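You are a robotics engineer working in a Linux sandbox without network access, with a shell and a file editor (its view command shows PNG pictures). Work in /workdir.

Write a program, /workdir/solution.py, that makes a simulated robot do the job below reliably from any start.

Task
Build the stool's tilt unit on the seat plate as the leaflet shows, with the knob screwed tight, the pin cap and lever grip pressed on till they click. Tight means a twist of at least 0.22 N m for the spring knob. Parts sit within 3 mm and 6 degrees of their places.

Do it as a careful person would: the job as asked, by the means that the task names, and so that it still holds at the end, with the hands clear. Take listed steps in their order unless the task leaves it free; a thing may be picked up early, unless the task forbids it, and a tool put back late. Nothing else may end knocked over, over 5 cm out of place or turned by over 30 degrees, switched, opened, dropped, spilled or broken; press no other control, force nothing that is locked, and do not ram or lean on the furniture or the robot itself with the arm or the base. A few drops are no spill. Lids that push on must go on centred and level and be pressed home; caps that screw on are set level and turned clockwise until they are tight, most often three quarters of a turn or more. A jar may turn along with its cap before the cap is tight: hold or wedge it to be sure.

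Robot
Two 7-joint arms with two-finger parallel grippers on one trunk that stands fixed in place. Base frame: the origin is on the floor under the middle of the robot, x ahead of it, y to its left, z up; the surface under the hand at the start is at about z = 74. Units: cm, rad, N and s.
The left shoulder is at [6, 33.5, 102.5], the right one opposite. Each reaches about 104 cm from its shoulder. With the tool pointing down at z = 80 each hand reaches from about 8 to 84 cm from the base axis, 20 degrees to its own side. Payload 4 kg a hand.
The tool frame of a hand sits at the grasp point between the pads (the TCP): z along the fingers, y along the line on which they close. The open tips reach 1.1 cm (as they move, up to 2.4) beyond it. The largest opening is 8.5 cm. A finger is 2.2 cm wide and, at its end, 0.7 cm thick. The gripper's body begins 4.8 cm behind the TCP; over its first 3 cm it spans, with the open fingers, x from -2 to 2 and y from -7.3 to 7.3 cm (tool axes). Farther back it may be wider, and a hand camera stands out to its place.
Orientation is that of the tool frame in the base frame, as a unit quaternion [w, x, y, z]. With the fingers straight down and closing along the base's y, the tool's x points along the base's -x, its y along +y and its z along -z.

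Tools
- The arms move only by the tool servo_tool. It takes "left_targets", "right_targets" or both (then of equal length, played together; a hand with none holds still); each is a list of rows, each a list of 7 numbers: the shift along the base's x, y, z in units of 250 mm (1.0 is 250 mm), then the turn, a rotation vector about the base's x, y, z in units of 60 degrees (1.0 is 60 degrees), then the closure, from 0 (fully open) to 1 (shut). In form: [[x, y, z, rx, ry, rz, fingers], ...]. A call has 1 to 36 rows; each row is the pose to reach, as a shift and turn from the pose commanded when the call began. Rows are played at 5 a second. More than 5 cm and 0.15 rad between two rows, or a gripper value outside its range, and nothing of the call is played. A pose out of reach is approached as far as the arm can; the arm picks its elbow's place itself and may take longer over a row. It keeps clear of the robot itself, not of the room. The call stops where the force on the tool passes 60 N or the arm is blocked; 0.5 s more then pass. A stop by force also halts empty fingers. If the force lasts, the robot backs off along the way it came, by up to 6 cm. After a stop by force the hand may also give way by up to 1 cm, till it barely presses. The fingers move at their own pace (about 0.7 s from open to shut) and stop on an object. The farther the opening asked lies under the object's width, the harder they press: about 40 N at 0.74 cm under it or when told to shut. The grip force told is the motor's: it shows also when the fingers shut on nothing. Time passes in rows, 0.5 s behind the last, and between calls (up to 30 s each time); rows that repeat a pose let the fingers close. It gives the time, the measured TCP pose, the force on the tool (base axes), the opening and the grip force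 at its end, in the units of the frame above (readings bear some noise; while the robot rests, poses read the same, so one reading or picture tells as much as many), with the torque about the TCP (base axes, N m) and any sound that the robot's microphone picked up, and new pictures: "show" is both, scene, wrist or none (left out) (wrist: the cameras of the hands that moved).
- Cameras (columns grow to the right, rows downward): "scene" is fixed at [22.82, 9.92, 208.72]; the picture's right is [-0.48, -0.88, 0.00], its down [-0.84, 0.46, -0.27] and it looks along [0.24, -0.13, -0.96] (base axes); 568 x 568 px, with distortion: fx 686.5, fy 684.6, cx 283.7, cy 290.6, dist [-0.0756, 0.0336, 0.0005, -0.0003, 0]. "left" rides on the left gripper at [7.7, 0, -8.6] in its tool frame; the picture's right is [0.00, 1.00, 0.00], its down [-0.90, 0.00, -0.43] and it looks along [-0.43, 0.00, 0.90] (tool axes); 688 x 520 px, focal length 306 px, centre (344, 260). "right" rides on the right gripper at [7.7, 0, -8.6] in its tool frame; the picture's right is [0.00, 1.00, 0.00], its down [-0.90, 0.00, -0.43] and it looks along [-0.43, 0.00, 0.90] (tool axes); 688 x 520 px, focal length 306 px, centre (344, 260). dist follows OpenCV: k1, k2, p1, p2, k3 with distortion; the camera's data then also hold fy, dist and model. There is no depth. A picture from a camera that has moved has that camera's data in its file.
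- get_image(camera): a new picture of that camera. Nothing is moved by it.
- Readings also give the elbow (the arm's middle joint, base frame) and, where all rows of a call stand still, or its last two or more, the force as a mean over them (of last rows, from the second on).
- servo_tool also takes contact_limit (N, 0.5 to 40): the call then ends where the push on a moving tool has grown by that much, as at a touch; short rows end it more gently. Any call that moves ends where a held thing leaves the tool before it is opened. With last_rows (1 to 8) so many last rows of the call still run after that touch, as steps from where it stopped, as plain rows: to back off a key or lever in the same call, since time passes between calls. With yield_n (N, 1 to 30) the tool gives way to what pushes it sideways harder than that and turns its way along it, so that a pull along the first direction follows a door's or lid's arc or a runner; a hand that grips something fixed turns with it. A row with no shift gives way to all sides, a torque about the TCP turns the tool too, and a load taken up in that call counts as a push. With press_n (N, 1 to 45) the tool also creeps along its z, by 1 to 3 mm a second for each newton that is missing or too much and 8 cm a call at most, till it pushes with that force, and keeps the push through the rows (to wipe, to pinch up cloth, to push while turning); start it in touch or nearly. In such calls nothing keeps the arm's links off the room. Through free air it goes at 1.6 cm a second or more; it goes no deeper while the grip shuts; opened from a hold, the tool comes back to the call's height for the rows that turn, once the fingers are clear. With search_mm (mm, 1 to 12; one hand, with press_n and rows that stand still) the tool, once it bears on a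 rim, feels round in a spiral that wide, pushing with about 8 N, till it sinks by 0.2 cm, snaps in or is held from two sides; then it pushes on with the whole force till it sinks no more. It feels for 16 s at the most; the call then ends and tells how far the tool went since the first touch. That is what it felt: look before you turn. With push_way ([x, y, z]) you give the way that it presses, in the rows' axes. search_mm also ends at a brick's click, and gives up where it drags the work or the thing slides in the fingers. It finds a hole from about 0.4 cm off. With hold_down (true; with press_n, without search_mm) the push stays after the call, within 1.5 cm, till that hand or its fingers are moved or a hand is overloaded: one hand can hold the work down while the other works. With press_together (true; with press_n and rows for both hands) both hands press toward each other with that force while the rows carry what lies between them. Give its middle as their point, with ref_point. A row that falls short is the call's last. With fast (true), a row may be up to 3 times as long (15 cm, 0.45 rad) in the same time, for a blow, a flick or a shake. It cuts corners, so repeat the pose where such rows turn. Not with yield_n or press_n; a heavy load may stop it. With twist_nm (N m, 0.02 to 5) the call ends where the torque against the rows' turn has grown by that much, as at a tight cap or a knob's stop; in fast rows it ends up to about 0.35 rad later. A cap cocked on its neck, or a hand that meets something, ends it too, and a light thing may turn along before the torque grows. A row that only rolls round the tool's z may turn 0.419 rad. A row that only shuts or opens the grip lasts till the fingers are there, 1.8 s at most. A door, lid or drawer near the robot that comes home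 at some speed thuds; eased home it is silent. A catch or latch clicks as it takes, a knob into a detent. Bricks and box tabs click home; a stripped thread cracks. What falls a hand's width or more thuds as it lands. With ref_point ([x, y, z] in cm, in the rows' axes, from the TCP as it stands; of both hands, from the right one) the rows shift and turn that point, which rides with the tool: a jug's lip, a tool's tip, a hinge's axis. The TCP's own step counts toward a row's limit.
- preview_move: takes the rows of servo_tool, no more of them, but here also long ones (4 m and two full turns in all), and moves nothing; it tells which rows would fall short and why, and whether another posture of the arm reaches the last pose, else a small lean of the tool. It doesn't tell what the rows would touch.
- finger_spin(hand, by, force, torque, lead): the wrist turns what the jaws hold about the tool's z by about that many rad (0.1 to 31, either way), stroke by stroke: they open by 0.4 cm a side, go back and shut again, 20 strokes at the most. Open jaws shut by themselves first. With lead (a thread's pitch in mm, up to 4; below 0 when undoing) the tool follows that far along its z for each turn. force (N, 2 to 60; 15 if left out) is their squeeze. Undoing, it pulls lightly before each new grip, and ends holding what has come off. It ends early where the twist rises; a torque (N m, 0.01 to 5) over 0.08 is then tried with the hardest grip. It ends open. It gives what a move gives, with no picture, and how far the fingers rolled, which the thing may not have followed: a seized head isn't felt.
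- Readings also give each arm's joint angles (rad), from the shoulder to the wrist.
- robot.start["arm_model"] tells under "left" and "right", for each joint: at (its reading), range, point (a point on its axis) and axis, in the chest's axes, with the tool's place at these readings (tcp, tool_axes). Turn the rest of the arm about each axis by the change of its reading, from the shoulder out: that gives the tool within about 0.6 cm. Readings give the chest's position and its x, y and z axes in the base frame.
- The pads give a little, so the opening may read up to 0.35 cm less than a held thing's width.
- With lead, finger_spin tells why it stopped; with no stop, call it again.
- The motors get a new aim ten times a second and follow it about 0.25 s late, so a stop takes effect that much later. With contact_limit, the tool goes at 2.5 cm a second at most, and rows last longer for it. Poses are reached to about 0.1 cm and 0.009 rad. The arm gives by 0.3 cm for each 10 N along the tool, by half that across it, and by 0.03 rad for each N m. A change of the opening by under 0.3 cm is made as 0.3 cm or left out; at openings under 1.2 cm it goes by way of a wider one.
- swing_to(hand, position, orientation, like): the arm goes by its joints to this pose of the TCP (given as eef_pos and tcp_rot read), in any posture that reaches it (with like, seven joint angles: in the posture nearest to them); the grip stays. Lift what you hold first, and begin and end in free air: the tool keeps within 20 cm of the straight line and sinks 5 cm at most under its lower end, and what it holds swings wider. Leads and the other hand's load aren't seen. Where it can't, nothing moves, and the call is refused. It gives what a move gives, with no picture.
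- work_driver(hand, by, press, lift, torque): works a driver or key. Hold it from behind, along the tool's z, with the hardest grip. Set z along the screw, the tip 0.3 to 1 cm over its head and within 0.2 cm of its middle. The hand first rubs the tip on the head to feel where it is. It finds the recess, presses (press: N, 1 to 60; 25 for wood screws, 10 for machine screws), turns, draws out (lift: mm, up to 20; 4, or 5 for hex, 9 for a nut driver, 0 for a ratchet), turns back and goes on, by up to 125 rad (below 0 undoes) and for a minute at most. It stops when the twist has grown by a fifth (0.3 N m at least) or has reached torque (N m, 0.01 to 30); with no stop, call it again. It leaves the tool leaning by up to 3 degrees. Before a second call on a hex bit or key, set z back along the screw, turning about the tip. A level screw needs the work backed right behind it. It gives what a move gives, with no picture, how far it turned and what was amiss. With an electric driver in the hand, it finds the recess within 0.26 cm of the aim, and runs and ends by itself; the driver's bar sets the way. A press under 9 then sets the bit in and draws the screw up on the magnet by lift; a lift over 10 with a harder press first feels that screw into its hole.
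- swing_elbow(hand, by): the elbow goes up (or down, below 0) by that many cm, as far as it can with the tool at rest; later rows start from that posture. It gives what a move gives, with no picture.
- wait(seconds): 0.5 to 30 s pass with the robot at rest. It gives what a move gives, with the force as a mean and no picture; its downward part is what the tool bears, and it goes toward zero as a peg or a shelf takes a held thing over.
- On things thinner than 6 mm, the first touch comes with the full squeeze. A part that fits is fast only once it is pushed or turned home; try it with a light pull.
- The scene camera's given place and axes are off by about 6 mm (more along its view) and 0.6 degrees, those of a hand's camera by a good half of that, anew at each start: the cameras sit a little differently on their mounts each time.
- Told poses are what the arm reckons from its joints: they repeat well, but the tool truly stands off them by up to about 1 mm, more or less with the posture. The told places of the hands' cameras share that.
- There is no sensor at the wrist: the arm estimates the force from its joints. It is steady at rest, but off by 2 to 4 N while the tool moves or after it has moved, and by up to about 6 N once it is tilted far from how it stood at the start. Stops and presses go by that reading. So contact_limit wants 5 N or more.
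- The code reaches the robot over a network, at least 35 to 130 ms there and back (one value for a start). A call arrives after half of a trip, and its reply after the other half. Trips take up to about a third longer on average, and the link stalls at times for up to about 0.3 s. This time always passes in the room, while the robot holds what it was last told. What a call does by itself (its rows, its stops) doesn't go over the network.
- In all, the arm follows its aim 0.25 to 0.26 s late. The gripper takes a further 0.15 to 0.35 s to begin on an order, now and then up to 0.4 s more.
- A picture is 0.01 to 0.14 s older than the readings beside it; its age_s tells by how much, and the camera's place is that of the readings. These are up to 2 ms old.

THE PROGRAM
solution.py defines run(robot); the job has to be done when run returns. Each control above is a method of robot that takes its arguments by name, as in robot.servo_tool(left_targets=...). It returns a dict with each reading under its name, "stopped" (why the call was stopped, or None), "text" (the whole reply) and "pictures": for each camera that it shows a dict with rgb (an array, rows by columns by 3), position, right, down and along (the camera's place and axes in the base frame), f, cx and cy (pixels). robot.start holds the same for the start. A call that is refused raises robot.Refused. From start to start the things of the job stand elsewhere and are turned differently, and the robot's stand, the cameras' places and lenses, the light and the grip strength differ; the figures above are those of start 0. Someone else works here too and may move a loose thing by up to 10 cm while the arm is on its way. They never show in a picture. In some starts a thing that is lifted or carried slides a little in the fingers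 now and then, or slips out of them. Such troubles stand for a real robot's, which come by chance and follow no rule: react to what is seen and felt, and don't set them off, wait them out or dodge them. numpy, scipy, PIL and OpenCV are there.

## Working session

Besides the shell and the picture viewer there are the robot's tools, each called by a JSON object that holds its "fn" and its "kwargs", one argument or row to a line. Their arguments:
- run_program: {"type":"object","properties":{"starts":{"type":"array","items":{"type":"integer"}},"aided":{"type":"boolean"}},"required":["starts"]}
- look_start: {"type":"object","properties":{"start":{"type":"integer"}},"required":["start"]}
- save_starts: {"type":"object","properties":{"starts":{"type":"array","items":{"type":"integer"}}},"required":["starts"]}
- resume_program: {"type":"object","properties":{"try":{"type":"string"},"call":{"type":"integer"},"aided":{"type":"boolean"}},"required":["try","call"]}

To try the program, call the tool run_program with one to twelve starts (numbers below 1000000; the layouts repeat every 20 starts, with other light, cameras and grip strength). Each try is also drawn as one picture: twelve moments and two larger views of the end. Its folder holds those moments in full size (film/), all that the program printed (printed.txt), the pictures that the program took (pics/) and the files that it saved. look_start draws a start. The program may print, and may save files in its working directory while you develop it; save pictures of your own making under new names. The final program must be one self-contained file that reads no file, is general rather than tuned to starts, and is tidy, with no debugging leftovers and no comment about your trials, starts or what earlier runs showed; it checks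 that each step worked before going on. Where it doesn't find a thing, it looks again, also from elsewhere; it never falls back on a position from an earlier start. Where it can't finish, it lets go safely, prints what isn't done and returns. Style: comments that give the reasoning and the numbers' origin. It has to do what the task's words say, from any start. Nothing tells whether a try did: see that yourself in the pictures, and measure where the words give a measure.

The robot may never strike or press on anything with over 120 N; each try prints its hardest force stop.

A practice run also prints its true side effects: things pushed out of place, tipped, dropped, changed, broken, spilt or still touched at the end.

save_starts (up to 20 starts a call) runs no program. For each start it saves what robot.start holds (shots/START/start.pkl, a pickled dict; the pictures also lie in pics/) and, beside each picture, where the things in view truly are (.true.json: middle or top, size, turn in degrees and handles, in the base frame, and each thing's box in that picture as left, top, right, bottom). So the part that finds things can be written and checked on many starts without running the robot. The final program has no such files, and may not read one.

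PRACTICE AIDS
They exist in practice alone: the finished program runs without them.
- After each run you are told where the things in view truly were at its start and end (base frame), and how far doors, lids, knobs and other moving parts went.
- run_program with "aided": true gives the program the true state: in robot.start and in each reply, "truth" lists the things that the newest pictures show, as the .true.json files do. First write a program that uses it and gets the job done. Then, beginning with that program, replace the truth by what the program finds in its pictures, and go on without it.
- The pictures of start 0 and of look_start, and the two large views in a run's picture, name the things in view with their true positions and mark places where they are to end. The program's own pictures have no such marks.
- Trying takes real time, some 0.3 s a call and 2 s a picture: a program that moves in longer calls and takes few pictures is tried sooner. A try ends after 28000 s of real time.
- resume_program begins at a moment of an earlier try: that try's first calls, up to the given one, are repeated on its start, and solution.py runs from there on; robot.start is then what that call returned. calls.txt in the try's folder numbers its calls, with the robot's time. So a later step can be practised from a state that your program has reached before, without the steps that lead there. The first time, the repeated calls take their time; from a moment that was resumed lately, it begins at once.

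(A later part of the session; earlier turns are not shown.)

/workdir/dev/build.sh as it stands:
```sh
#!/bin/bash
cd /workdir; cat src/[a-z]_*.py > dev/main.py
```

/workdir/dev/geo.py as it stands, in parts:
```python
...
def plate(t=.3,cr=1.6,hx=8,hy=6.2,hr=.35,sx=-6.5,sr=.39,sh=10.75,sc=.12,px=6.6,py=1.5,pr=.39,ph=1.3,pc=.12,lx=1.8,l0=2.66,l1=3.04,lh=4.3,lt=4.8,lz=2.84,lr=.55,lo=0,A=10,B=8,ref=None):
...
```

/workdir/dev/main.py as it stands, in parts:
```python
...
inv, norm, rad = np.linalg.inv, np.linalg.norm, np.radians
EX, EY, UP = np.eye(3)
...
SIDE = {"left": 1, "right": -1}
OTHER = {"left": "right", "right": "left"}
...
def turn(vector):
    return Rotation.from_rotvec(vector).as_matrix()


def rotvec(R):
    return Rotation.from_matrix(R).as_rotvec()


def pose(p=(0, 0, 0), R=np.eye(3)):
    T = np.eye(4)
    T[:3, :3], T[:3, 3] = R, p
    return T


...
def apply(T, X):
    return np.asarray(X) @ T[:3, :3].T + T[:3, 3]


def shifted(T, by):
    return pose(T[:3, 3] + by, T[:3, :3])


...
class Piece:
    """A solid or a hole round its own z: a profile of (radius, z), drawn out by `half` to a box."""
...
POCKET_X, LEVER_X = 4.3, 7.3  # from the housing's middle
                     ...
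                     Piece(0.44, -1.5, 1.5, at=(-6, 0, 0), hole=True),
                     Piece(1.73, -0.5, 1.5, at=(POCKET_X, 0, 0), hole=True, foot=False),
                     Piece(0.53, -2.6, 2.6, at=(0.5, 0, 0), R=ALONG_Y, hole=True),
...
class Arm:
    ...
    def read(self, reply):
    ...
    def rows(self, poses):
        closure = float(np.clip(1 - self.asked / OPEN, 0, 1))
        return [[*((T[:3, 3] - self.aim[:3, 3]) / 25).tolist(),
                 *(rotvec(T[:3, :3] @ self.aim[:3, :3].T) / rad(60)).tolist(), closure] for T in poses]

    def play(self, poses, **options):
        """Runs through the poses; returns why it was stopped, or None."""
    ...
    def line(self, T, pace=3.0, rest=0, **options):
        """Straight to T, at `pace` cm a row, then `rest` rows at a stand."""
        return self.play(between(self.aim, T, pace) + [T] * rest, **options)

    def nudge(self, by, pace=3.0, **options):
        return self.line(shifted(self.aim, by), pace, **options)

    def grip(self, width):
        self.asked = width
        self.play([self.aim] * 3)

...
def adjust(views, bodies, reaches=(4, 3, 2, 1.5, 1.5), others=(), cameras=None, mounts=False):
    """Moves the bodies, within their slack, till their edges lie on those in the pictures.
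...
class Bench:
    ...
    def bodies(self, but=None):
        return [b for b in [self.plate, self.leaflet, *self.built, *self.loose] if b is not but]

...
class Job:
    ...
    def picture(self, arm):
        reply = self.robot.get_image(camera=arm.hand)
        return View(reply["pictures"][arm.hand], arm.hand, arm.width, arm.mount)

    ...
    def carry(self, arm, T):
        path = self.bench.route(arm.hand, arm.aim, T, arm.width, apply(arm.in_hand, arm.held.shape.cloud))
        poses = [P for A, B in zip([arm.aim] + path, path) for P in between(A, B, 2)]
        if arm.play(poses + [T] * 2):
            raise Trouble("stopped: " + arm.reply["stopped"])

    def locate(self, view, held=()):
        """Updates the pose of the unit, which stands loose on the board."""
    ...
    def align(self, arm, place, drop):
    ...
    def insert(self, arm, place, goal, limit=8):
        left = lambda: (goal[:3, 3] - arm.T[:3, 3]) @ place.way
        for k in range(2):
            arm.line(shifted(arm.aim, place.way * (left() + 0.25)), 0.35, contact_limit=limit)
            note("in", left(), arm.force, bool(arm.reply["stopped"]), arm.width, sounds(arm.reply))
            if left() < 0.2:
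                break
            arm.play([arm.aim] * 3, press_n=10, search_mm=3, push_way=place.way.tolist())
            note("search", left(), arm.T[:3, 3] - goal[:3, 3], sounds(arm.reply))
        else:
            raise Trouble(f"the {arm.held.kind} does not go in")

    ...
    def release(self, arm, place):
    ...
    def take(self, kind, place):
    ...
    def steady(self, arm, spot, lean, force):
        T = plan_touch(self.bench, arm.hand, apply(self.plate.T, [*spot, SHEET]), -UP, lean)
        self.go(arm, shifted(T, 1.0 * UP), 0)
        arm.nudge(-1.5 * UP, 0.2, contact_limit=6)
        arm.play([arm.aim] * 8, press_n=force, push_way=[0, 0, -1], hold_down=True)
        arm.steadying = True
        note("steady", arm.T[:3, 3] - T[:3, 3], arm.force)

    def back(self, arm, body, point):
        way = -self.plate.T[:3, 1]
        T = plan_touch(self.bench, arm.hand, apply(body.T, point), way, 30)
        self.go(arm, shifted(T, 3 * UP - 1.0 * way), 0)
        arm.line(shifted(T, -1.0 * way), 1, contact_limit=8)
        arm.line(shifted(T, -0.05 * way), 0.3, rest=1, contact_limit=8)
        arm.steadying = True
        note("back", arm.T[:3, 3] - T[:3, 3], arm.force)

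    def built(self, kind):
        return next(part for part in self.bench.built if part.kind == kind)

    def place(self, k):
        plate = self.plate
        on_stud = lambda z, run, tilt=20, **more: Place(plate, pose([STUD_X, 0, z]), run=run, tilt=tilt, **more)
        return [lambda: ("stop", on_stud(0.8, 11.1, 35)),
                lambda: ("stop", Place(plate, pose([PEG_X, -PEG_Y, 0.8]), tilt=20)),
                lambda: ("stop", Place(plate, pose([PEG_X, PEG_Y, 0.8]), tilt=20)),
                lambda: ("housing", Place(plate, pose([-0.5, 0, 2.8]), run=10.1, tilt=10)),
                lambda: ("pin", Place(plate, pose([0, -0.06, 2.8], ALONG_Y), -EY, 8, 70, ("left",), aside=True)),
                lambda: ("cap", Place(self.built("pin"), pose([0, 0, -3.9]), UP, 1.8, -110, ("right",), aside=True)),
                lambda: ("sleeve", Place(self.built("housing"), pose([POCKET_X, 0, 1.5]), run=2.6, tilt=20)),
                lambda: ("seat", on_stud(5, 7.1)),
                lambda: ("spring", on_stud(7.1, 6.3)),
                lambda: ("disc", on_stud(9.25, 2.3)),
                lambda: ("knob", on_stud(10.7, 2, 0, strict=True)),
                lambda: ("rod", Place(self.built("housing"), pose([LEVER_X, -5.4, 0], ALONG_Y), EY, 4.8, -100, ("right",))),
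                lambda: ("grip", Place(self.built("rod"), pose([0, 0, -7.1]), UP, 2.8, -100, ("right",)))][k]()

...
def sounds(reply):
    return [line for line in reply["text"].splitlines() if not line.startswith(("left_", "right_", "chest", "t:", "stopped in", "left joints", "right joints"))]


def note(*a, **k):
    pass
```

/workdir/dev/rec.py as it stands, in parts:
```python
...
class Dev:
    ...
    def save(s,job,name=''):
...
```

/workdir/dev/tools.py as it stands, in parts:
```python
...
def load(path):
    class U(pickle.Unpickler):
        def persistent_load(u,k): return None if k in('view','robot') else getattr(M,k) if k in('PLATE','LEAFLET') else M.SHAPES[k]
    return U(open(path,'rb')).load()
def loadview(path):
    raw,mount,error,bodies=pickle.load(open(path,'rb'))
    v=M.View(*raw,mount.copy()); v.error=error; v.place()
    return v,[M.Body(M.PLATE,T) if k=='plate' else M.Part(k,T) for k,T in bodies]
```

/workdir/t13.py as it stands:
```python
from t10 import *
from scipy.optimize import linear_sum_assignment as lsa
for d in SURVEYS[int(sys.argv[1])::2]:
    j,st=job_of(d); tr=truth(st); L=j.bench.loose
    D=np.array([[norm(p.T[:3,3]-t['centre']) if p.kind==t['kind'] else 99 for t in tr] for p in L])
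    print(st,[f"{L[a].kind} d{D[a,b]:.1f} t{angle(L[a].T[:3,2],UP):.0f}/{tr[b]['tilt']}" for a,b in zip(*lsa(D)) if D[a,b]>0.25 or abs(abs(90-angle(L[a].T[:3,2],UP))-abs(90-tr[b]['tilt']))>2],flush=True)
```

View /workdir/pics/a.png

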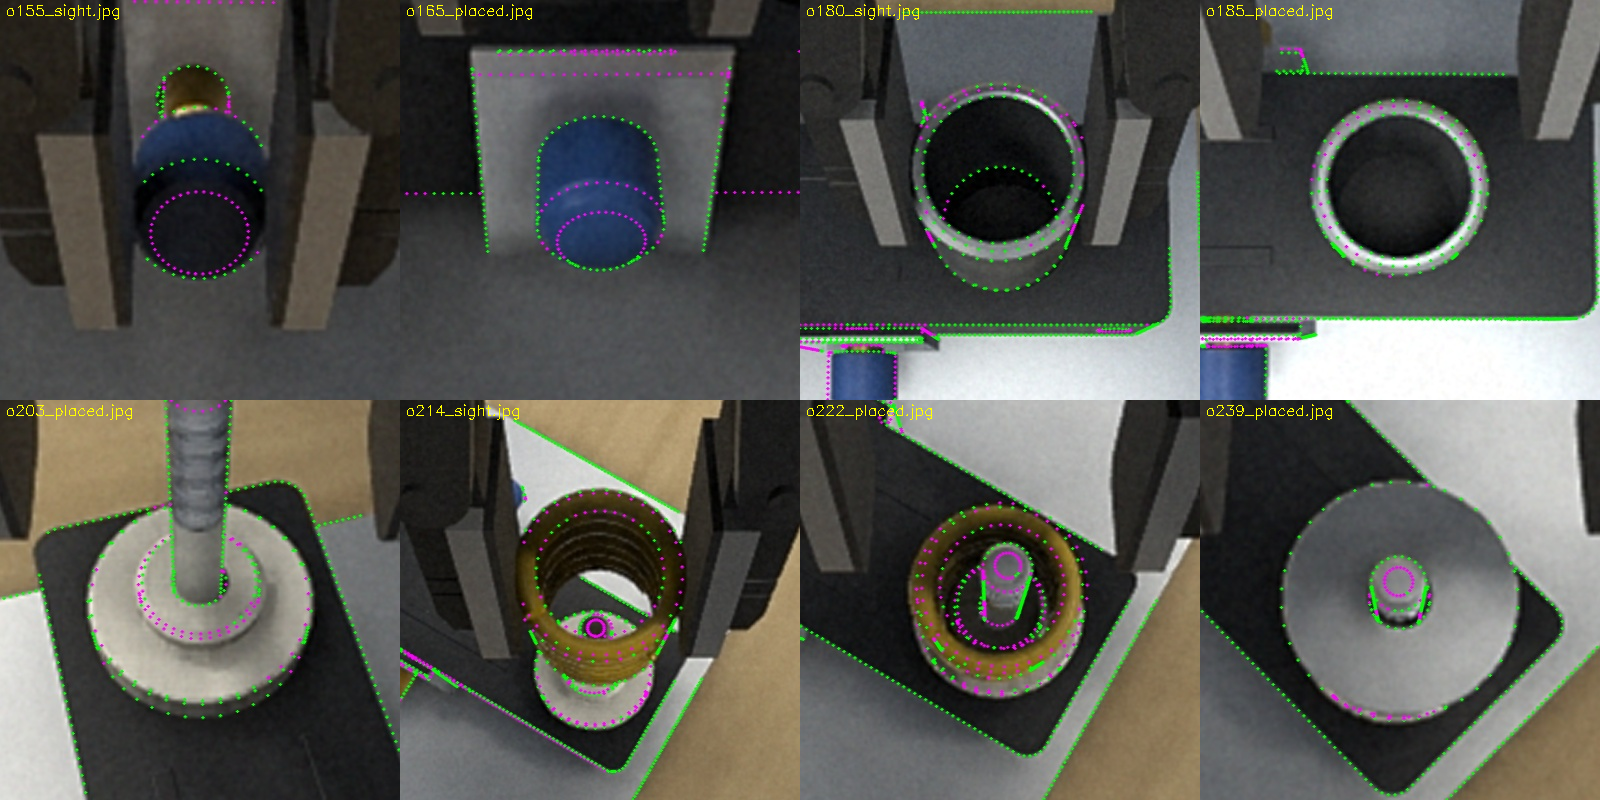

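```bash
cd /workdir
python - <<'EOF'
p='src/a_shapes.py'; s=open(p).read()
s=s.replace("Piece(1.73, -0.5, 1.5,","Piece(1.73, -0.9, 1.5,")
open(p,'w').write(s)
p='src/g_job.py'; s=open(p).read()
s=s.replace("pose([POCKET_X, 0, 1.5]), run=2.6","pose([POCKET_X, 0, 1.1]), run=3.0")
s=s.replace("            if left() < 0.2:","            if left() < 0.35:")
s=s.replace('''        way = -self.plate.T[:3, 1]
        T = plan_touch''','''        way = -self.plate.T[:3, 1] * SIDE[arm.hand]
        T = plan_touch''')
s=s.replace('''    def built(self''','''    def squeeze(self, force, rows=15):
        left, right = self.arms.values()
        before = left.T, right.T
        reply = self.robot.servo_tool(left_targets=left.rows([left.aim] * rows), right_targets=right.rows([right.aim] * rows),
                                      press_n=force, press_together=True,
                                      ref_point=((left.T - right.T)[:3, 3] / 2).tolist())
        for arm in left, right:
            arm.read(reply)
            arm.aim = arm.T
        note("squeeze", force, left.T[:3, 3] - before[0][:3, 3], right.T[:3, 3] - before[1][:3, 3], left.force, right.force, sounds(reply), reply["stopped"])

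    def built(self''')
open(p,'w').write(s)
EOF
bash dev/build.sh; ls runs/016_start1/state*; cat > solution.py <<'EOF'
import sys,pickle,traceback; sys.path.insert(0,'/workdir/dev')
import main as M, rec
from main import *
def run(robot):
    d=rec.Dev(M,robot,239); j=d.load('/workdir/runs/016_start1/state239_s9.pkl')
    try:
        L,R=j.arms.values()
        j.back(R,j.built('cap'),[0,0,-0.8])
        j.back(L,j.built('pin'),[0,0,4.3])
        d.save(j,'_backed')
        for f in (10,20,30,40,45,5): j.squeeze(f)
        d.note([k for k in L.reply])
        for a in (L,R): a.nudge(M.SIDE[a.hand]*EY*1,0.5)
        R.asked=4; R.nudge(3*UP-EY,1,rest=3)
        v=j.picture(R); j.locate(v); c=j.built('cap'); T=c.T.copy(); c.slack[:3]=0.2
        adjust([v],[c],(4,3,2,1.5),j.bench.bodies())
        d.note('cap',c.T[:3,3]-T[:3,3],apply(inv(j.plate.T),c.T[:3,3]),view=v,bodies=[c,j.plate])
        L.steadying=R.steadying=False
        d.save(j,'_done')
    except Exception: d.note(traceback.format_exc()[-700:])
EOF
```

```text
runs/016_start1/state166_s5.pkl
runs/016_start1/state185_s6.pkl
runs/016_start1/state203_s7.pkl
runs/016_start1/state222_s8.pkl
runs/016_start1/state239_s9.pkl
```

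{"fn": "resume_program", "kwargs": {
  "try": "016_start1",
  "call": 239
}}

```text
start 1: the program ran to its end; ended at 618 s after 19 calls; force stops 0; side effects: none; picture: runs/017_start1/film.png
truly, at the start (base frame, cm): rubber stop middle [53.5, -6.6, 75.4], turned 130.0 degrees; rubber stop middle [74.3, 32.7, 75.4], turned -54.0 degrees; rubber stop middle [64.7, 18.9, 75.4], turned -90.0 degrees; rocker housing middle [50.0, 27.2, 76.4], turned -162.0 degrees; pivot pin middle [75.6, 24.8, 76.8], turned 0.0 degrees; lift sleeve middle [47.3, -3.5, 76.9], turned -139.0 degrees; spring seat middle [68.9, -22.6, 75.6], turned 41.0 degrees; coil spring middle [59.2, -24.7, 76.9], turned -138.0 degrees; spring disc middle [78.2, -12.6, 76.0], turned -90.0 degrees; lever rod middle [50.7, -16.6, 76.8], turned -180.0 degrees; pin cap middle [56.1, -21.8, 76.8], turned 0.0 degrees; spring knob middle [81.9, -24.6, 76.2], turned 150.0 degrees; lever grip middle [56.1, -12.5, 76.8], turned 0.0 degrees; orange t-shirt middle [66.8, -46.4, 76.4], its own corners (two of the hem, then the upper outer ends) [[48.0, -46.7, 74.2], [64.3, -43.7, 74.1], [56.7, -37.8, 74.1], [66.2, -58.3, 76.5]], the middle of its top edge [66.2, -42.3, 78.8], 21% lying open; seat plate middle [64.7, 3.4, 80.3], turned -90.0 degrees; tilt kit board middle [75.7, 3.4, 75.4], turned -90.0 degrees
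truly, at the end (base frame, cm): rubber stop middle [72.3, 2.2, 75.8], turned 166.0 degrees; rubber stop middle [72.3, 5.1, 75.8], turned -49.0 degrees; rocker housing middle [65.2, 3.5, 77.8], turned -89.0 degrees; pivot pin middle [65.7, 3.5, 77.8], turned -179.0 degrees; lift sleeve middle [69.5, 3.5, 78.9], turned 124.0 degrees; spring seat middle [59.2, 3.5, 80.0], turned 40.0 degrees; coil spring middle [59.3, 3.5, 82.1], turned -114.0 degrees; spring disc middle [59.2, 3.4, 84.2], turned 49.0 degrees; lever rod middle [50.7, -16.6, 76.8], turned 180.0 degrees; pin cap middle [65.8, -0.4, 77.8], turned 1.0 degrees; spring knob middle [81.9, -24.6, 76.2], turned 150.0 degrees; lever grip middle [56.1, -12.5, 76.8], turned 0.0 degrees; seat plate middle [65.7, 3.5, 80.3], turned -89.0 degrees; tilt kit board middle [75.7, 3.4, 75.4], turned -90.0 degrees; tilt leaflet middle [94.6, 3.4, 88.2], turned -90.0 degrees; orange t-shirt middle [66.8, -46.4, 76.4], its own corners (two of the hem, then the upper outer ends) [[48.0, -46.7, 74.2], [64.3, -43.7, 74.1], [56.7, -37.8, 74.1], [66.2, -58.3, 76.5]], the middle of its top edge [66.2, -42.3, 78.8], 21% lying open
```

```bash
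cd /workdir; cat $(ls -d runs/* | tail -1)/notes.txt | cut -c1-600
```

```text
[244 11s] back [ 0.04 -0.01 -0.02] [-0.5  0.9 -1.1] 
[248 26s] back [ 0.04  0.18 -0.06] [0.  2.6 2.9] 
[249 40s] squeeze 10 [ 0.05 -0.05  0.01] [0.08 0.1  0.06] [-2.8 12.   4. ] [-1.7 -7.8 -1.2] [] None 
[250 54s] squeeze 20 [ 0.13 -0.06  0.03] [0.17 0.03 0.01] [-4.1 20.2  4.8] [ -3.8 -19.2   3.6] [] None 
[251 67s] squeeze 30 [ 0.17 -0.08  0.03] [0.19 0.05 0.02] [-7.4 32.9  8. ] [ -4.  -27.4   3.6] ['heard: snap'] None 
[252 81s] squeeze 40 [ 0.38 -0.06  0.04] [0.39 0.01 0.01] [-2.7 38.7  8.4] [ -4.4 -40.1   4. ] [] None 
[253 96s] squeeze 45 [ 0.14  0.   -0.01] [ 0.18 -0.04 -0.02] [-2.1  3.1  3.1] [-0.4 -0.8 -2. ] ['stops so far: 1'] stopped in row 15 (left hand): the arm was blocked; the commanded pose is now the measured one 
[254 112s] squeeze 5 [ 0.   -0.02  0.  ] [ 0.    0.03 -0.01] [-2.5  5.8  3.5] [-1.4 -4.8 -1.6] ['stops so far: 1'] None 
[254 112s] ['stopped', 'text', 't', 'left_eef_pos', 'left_tcp_rot', 'left_wrist_force', 'left_mean force', 'left_moment', 'left_gripper_width', 'left_grasp_force', 'left_joint angles', 'left_elbow', 'right_eef_pos', 'right_tcp_rot', 'right_wrist_force', 'right_mean force', 'right_moment', 'right_gripper_width', 'right_grasp_force', 'right_joint angles', 'right_elbow', "left joints allow a turn about the tool's z of", "right joints allow a turn about the tool's z of", 'chest position', 'chest axes', 'stops so far', 'pictures'] 
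[258 125s] unit 0.62 3 [0.98 0.11] 1.08 
[258 125s] cap [0.   0.15 0.08] [-0.01 -3.88  2.86] <o258>
```

```bash
cd /workdir; cat > solution.py <<'EOF'
import sys,pickle,traceback; sys.path.insert(0,'/workdir/dev')
import main as M, rec
from main import *
def run(robot):
    d=rec.Dev(M,robot,258); j=d.load('/workdir/runs/017_start1/state258_done.pkl')
    try:
        kind,place=j.place(10)
        arm,drop=j.take(kind,place); other=j.arms[OTHER[arm.hand]]
        goal=j.align(arm,place,drop)
        j.steady(other,(5,6*SIDE[other.hand]),40,20)
        d.save(j,'_above')
        arm.line(goal,0.2,contact_limit=6)
        d.note('on',arm.T[:3,3]-goal[:3,3],arm.force,arm.reply['stopped'])
        for by in (6,31,31):
            r=arm.read(d.rec.finger_spin(hand=arm.hand,by=by,force=25,torque=0.3,lead=1.25)); arm.aim=arm.T
            d.note('spin',arm.T[:3,3]-goal[:3,3],arm.force,arm.width,r['stopped'],sounds(r),other.read(r) and other.force)
            if r['stopped']: break
        d.save(j,'_spun')
    except Exception: d.note(traceback.format_exc()[-700:])
EOF
```

```text
(no output)
```

{"fn": "resume_program", "kwargs": {
  "try": "017_start1",
  "call": 258
}}

```text
start 1: the program ran to its end; ended at 874 s after 36 calls; force stops 0; side effects: rocker plate is still touched; picture: runs/018_start1/film.png
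truly, at the start (base frame, cm): rubber stop middle [53.5, -6.6, 75.4], turned 130.0 degrees; rubber stop middle [74.3, 32.7, 75.4], turned -54.0 degrees; rubber stop middle [64.7, 18.9, 75.4], turned -90.0 degrees; rocker housing middle [50.0, 27.2, 76.4], turned -162.0 degrees; pivot pin middle [75.6, 24.8, 76.8], turned 0.0 degrees; lift sleeve middle [47.3, -3.5, 76.9], turned -139.0 degrees; spring seat middle [68.9, -22.6, 75.6], turned 41.0 degrees; coil spring middle [59.2, -24.7, 76.9], turned -138.0 degrees; spring disc middle [78.2, -12.6, 76.0], turned -90.0 degrees; lever rod middle [50.7, -16.6, 76.8], turned -180.0 degrees; pin cap middle [56.1, -21.8, 76.8], turned 0.0 degrees; spring knob middle [81.9, -24.6, 76.2], turned 150.0 degrees; lever grip middle [56.1, -12.5, 76.8], turned 0.0 degrees; orange t-shirt middle [66.8, -46.4, 76.4], its own corners (two of the hem, then the upper outer ends) [[48.0, -46.7, 74.2], [64.3, -43.7, 74.1], [56.7, -37.8, 74.1], [66.2, -58.3, 76.5]], the middle of its top edge [66.2, -42.3, 78.8], 21% lying open; seat plate middle [64.7, 3.4, 80.3], turned -90.0 degrees; tilt kit board middle [75.7, 3.4, 75.4], turned -90.0 degrees
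truly, at the end (base frame, cm): rubber stop middle [72.7, 2.5, 75.8], turned 167.0 degrees; rubber stop middle [59.6, 3.5, 75.8], turned -75.0 degrees; rocker housing middle [65.6, 3.6, 77.8], turned -88.0 degrees; pivot pin middle [66.1, 3.7, 77.8], turned -179.0 degrees; lift sleeve middle [69.9, 3.7, 78.9], turned 124.0 degrees; spring seat middle [59.6, 3.5, 80.0], turned 41.0 degrees; coil spring middle [59.6, 3.6, 82.1], turned -113.0 degrees; spring disc middle [59.5, 3.5, 84.2], turned 50.0 degrees; lever rod middle [50.8, -16.6, 76.8], turned -180.0 degrees; pin cap middle [66.2, -0.2, 77.8], turned 1.0 degrees; spring knob middle [59.6, 3.5, 85.8], turned -25.0 degrees; lever grip middle [56.2, -12.5, 76.8], turned 0.0 degrees; tilt kit board middle [75.8, 3.4, 75.4], turned -90.0 degrees; seat plate middle [66.1, 3.7, 80.3], turned -88.0 degrees; tilt leaflet middle [94.6, 3.4, 88.2], turned -90.0 degrees; orange t-shirt middle [66.8, -46.4, 76.4], its own corners (two of the hem, then the upper outer ends) [[48.0, -46.7, 74.2], [64.3, -43.7, 74.1], [56.7, -37.8, 74.1], [66.2, -58.3, 76.5]], the middle of its top edge [66.2, -42.3, 78.8], 21% lying open
```

```bash
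cd /workdir; cat $(ls -d runs/* | tail -1)/notes.txt | cut -c1-600
```

```text
[258 1s] plan knob right 0.94 [0.34 0.   1.19] [-0.34  0.   -0.94] [-15.   -5.    1.3] 
[264 32s] hover knob [ 0.03 -0.03 -0.08] 0.53 <o264>
[267 40s] grip 4.6 4.55 33.4 [ 0.2 -0.5 -0.9] 
[272 59s] put [-0.01 -0.02 -0.06] [-1.1  1.1  0.4] 
[274 63s] plan knob left 0.55 [0.   0.   1.02] [ 0.  0. -1.] True 
[279 86s] hover knob [ 0.04 -0.04 -0.01] 0.49 <o279>
[282 93s] grip 4.6 4.55 33.1 [-0.6  1.2  3. ] 
[285 101s] unit 0.75 1 [1.   0.11] 0.93 
[285 102s] sight knob in hand [-0.03  0.03 -0.03] [-0.05  0.94 -0.01] (0.47, 90.19) <o285>
[285 102s] align [ 0.11  0.03 -0.05] [0.47 0.81 0.  ] 
[290 137s] steady [0.04 0.02 0.05] [-10.4  -2.6  21. ] 
[291 148s] on [0.05 0.   0.82] [1.6 0.8 1. ] stopped in row 8 (left hand): the force on the tool changed by as much as was asked; the commanded pose now lies on the row's line, as far along as the tool got 
[292 261s] spin [0.14 0.05 0.7 ] [-1.6  1.2  0.3] 6.76 None ['stops so far: 1', 'fingers rolled: 6.004', 'strokes: 3'] [-6.6 -0.7 19.5] 
[293 560s] spin [0.21 0.1  0.4 ] [ 0.9 -1.3  2.5] 6.76 None ['stops so far: 1', 'fingers rolled: 13.09', 'strokes: 5'] [-2.5  2.  18.7] 
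[294 853s] spin [0.29 0.06 0.35] [-1.7  0.7  1.6] 6.76 None ['stops so far: 1', 'fingers rolled: 12.566', 'strokes: 5'] [-1.5  2.4 19.5] 
```

```bash
cd /workdir; ls runs/018_start1/state*; cat > solution.py <<'EOF'
import sys,pickle,traceback; sys.path.insert(0,'/workdir/dev')
import main as M, rec
from main import *
def run(robot):
    d=rec.Dev(M,robot,294); j=d.load('/workdir/runs/018_start1/state294_spun.pkl')
    try:
        kind,place=j.place(10)
        arm,other=j.arms['left'],j.arms['right']; T0=arm.T
        for by in (31,31,31):
            r=arm.read(d.rec.finger_spin(hand=arm.hand,by=by,force=25,torque=0.3,lead=1.25)); arm.aim=arm.T
            d.note('spin',arm.T[:3,3]-T0[:3,3],arm.force,arm.width,r['stopped'],sounds(r),r['left_moment'],other.read(r) and other.force)
            if r['stopped'] or len(sounds(r))>3: break
        d.save(j,'_spun')
    except Exception: d.note(traceback.format_exc()[-700:])
EOF
```

```text
runs/018_start1/state290_above.pkl
runs/018_start1/state294_spun.pkl
```

{"fn": "resume_program", "kwargs": {
  "try": "018_start1",
  "call": 294
}}

```text
start 1: the program ran to its end; ended at 917 s after 1 calls; force stops 0; side effects: rocker plate is still touched; picture: runs/019_start1/film.png
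truly, at the start (base frame, cm): rubber stop middle [53.5, -6.6, 75.4], turned 130.0 degrees; rubber stop middle [74.3, 32.7, 75.4], turned -54.0 degrees; rubber stop middle [64.7, 18.9, 75.4], turned -90.0 degrees; rocker housing middle [50.0, 27.2, 76.4], turned -162.0 degrees; pivot pin middle [75.6, 24.8, 76.8], turned 0.0 degrees; lift sleeve middle [47.3, -3.5, 76.9], turned -139.0 degrees; spring seat middle [68.9, -22.6, 75.6], turned 41.0 degrees; coil spring middle [59.2, -24.7, 76.9], turned -138.0 degrees; spring disc middle [78.2, -12.6, 76.0], turned -90.0 degrees; lever rod middle [50.7, -16.6, 76.8], turned -180.0 degrees; pin cap middle [56.1, -21.8, 76.8], turned 0.0 degrees; spring knob middle [81.9, -24.6, 76.2], turned 150.0 degrees; lever grip middle [56.1, -12.5, 76.8], turned 0.0 degrees; orange t-shirt middle [66.8, -46.4, 76.4], its own corners (two of the hem, then the upper outer ends) [[48.0, -46.7, 74.2], [64.3, -43.7, 74.1], [56.7, -37.8, 74.1], [66.2, -58.3, 76.5]], the middle of its top edge [66.2, -42.3, 78.8], 21% lying open; seat plate middle [64.7, 3.4, 80.3], turned -90.0 degrees; tilt kit board middle [75.7, 3.4, 75.4], turned -90.0 degrees
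truly, at the end (base frame, cm): rubber stop middle [72.7, 2.5, 75.8], turned 167.0 degrees; rubber stop middle [72.6, 5.3, 75.8], turned -48.0 degrees; rubber stop middle [59.6, 3.5, 75.8], turned -75.0 degrees; rocker housing middle [65.6, 3.6, 77.8], turned -88.0 degrees; lift sleeve middle [69.9, 3.7, 78.9], turned 124.0 degrees; spring seat middle [59.6, 3.5, 80.0], turned 41.0 degrees; coil spring middle [59.6, 3.6, 82.1], turned -113.0 degrees; spring disc middle [59.5, 3.5, 84.2], turned 50.0 degrees; lever rod middle [50.8, -16.6, 76.8], turned -180.0 degrees; pin cap middle [66.2, -0.2, 77.8], turned 2.0 degrees; lever grip middle [56.2, -12.5, 76.8], turned 0.0 degrees; tilt kit board middle [75.8, 3.4, 75.4], turned -90.0 degrees; seat plate middle [66.1, 3.7, 80.3], turned -88.0 degrees; tilt leaflet middle [94.6, 3.4, 88.2], turned -90.0 degrees; orange t-shirt middle [66.8, -46.4, 76.4], its own corners (two of the hem, then the upper outer ends) [[48.0, -46.7, 74.2], [64.3, -43.7, 74.1], [56.7, -37.8, 74.1], [66.2, -58.3, 76.5]], the middle of its top edge [66.2, -42.3, 78.8], 21% lying open
```

```bash
cd /workdir; cat $(ls -d runs/* | tail -1)/notes.txt | cut -c1-600
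```

```text
[295 192s] spin [0.05 0.   0.  ] [-2.7 -0.2  0.4] 6.8 the twist at the wrist rose to the torque asked for ['stops so far: 1', 'fingers rolled: 5.603', 'strokes: 4', 'stopped: the twist at the wrist rose to the torque asked for'] [0.13, -0.36, -0.13] [-0.9  2.7 19.2] 
```

```bash
cd /workdir; cat > solution.py <<'EOF'
import sys,pickle,traceback; sys.path.insert(0,'/workdir/dev')
import main as M, rec
from main import *
def run(robot):
    d=rec.Dev(M,robot,295); j=d.load('/workdir/runs/019_start1/state295_spun.pkl')
    try:
        kind,place=j.place(10)
        arm,other=j.arms['left'],j.arms['right']; T0=arm.T
        d.note(arm.reply["left joints allow a turn about the tool's z of"])
        arm.grip(3.5); arm.play([arm.aim]*3); d.note('m0',arm.reply['left_moment'],arm.width)
        for k in range(7):
            arm.line(arm.aim@pose(R=turn(0.04*UP)),rest=3); d.note('m',arm.reply['left_moment'],rotvec(T0[:3,:3].T@arm.T[:3,:3]),sounds(arm.reply))
            if abs(arm.reply['left_moment'][2])>0.5: break
        j.release(arm,place)
        other.nudge(2*UP,0.5); other.steadying=False
        d.save(j,'_knob')
        L,R=j.arms.values()
        kind,place=j.place(11)
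        arm,drop=j.take(kind,place)
        j.carry(arm, shifted(drop, -place.way * (place.run + 3) + 3 * UP))
        j.back(L, j.built("housing"), [LEVER_X, 2.6, 0])
        goal=j.align(arm,place,drop); d.save(j,'_rodaligned')
        for k in (1,2,3,4,4.8,5.3,5.8):
            arm.line(shifted(goal,(k-4.8)*place.way),0.3,rest=2); d.note('rod',k,arm.T[:3,3]-goal[:3,3],arm.force,L.read(arm.reply) and L.force,sounds(arm.reply))
        arm.line(goal,0.3,rest=1)
        j.release(arm,place); d.save(j,'_rod')
    except Exception: d.note(traceback.format_exc()[-700:])
EOF
```

```text
(no output)
```

{"fn": "resume_program", "kwargs": {
  "try": "019_start1",
  "call": 295
}}

```text
start 1: the program ran to its end; ended at 917 s after 0 calls; force stops 0; side effects: rocker plate is still touched; picture: runs/020_start1/film.png
truly, at the start (base frame, cm): rubber stop middle [53.5, -6.6, 75.4], turned 130.0 degrees; rubber stop middle [74.3, 32.7, 75.4], turned -54.0 degrees; rubber stop middle [64.7, 18.9, 75.4], turned -90.0 degrees; rocker housing middle [50.0, 27.2, 76.4], turned -162.0 degrees; pivot pin middle [75.6, 24.8, 76.8], turned 0.0 degrees; lift sleeve middle [47.3, -3.5, 76.9], turned -139.0 degrees; spring seat middle [68.9, -22.6, 75.6], turned 41.0 degrees; coil spring middle [59.2, -24.7, 76.9], turned -138.0 degrees; spring disc middle [78.2, -12.6, 76.0], turned -90.0 degrees; lever rod middle [50.7, -16.6, 76.8], turned -180.0 degrees; pin cap middle [56.1, -21.8, 76.8], turned 0.0 degrees; spring knob middle [81.9, -24.6, 76.2], turned 150.0 degrees; lever grip middle [56.1, -12.5, 76.8], turned 0.0 degrees; orange t-shirt middle [66.8, -46.4, 76.4], its own corners (two of the hem, then the upper outer ends) [[48.0, -46.7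, 74.2], [64.3, -43.7, 74.1], [56.7, -37.8, 74.1], [66.2, -58.3, 76.5]], the middle of its top edge [66.2, -42.3, 78.8], 21% lying open; seat plate middle [64.7, 3.4, 80.3], turned -90.0 degrees; tilt kit board middle [75.7, 3.4, 75.4], turned -90.0 degrees
truly, at the end (base frame, cm): rubber stop middle [72.7, 2.5, 75.8], turned 167.0 degrees; rubber stop middle [59.6, 3.5, 75.8], turned -75.0 degrees; rocker housing middle [65.6, 3.6, 77.8], turned -88.0 degrees; pivot pin middle [66.1, 3.7, 77.8], turned -179.0 degrees; lift sleeve middle [69.9, 3.7, 78.9], turned 124.0 degrees; spring seat middle [59.6, 3.5, 80.0], turned 41.0 degrees; coil spring middle [59.6, 3.6, 82.1], turned -113.0 degrees; spring disc middle [59.5, 3.5, 84.2], turned 50.0 degrees; lever rod middle [50.8, -16.6, 76.8], turned -180.0 degrees; pin cap middle [66.2, -0.2, 77.8], turned 2.0 degrees; spring knob middle [59.6, 3.5, 85.7], turned -17.0 degrees; lever grip middle [56.2, -12.5, 76.8], turned 0.0 degrees; tilt kit board middle [75.8, 3.4, 75.4], turned -90.0 degrees; seat plate middle [66.1, 3.7, 80.3], turned -88.0 degrees; tilt leaflet middle [94.6, 3.4, 88.2], turned -90.0 degrees; orange t-shirt middle [66.8, -46.4, 76.4], its own corners (two of the hem, then the upper outer ends) [[48.0, -46.7, 74.2], [64.3, -43.7, 74.1], [56.7, -37.8, 74.1], [66.2, -58.3, 76.5]], the middle of its top edge [66.2, -42.3, 78.8], 21% lying open
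```

```bash
cd /workdir; cat $(ls -d runs/* | tail -1)/notes.txt | cut -c1-300
```

```text
[295 0s] Traceback (most recent call last):
  File "solution.py", line 9, in run
    d.note(arm.reply["left joints allow a turn about the tool's z of"])
           ~~~~~~~~~^^^^^^^^^^^^^^^^^^^^^^^^^^^^^^^^^^^^^^^^^^^^^^^^^^
KeyError: "left joints allow a turn about the tool's z of"
 
```

```bash
cd /workdir; ls; ls src dev; wc -l src/*.py; cat solution.py
```

```text
dev
pics
runs
shots
solution.py
src
start0
t1.py
t10.py
t11.py
t12.py
t13.py
t2.py
t3.py
t4.py
t5.py
t6.py
t7.py
t8.py
t8all.sh
t9.py
tab.py
tab2.py
dev:
__pycache__
base.py
build.sh
eng.py
fix0.pkl
fix6.pkl
geo.py
kin.py
main.py
mont.py
rec.py
tools.py

src:
a_shapes.py
b_arm.py
c_view.py
d_find.py
e_plan.py
g_job.py
  264 src/a_shapes.py
  182 src/b_arm.py
  154 src/c_view.py
  217 src/d_find.py
  256 src/e_plan.py
  325 src/g_job.py
 1398 total
import sys,pickle,traceback; sys.path.insert(0,'/workdir/dev')
import main as M, rec
from main import *
def run(robot):
    d=rec.Dev(M,robot,295); j=d.load('/workdir/runs/019_start1/state295_spun.pkl')
    try:
        kind,place=j.place(10)
        arm,other=j.arms['left'],j.arms['right']; T0=arm.T
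        d.note(arm.reply["left joints allow a turn about the tool's z of"])
        arm.grip(3.5); arm.play([arm.aim]*3); d.note('m0',arm.reply['left_moment'],arm.width)
        for k in range(7):
            arm.line(arm.aim@pose(R=turn(0.04*UP)),rest=3); d.note('m',arm.reply['left_moment'],rotvec(T0[:3,:3].T@arm.T[:3,:3]),sounds(arm.reply))
            if abs(arm.reply['left_moment'][2])>0.5: break
        j.release(arm,place)
        other.nudge(2*UP,0.5); other.steadying=False
        d.save(j,'_knob')
        L,R=j.arms.values()
        kind,place=j.place(11)
        arm,drop=j.take(kind,place)
        j.carry(arm, shifted(drop, -place.way * (place.run + 3) + 3 * UP))
        j.back(L, j.built("housing"), [LEVER_X, 2.6, 0])
        goal=j.align(arm,place,drop); d.save(j,'_rodaligned')
        for k in (1,2,3,4,4.8,5.3,5.8):
            arm.line(shifted(goal,(k-4.8)*place.way),0.3,rest=2); d.note('rod',k,arm.T[:3,3]-goal[:3,3],arm.force,L.read(arm.reply) and L.force,sounds(arm.reply))
        arm.line(goal,0.3,rest=1)
        j.release(arm,place); d.save(j,'_rod')
    except Exception: d.note(traceback.format_exc()[-700:])
```

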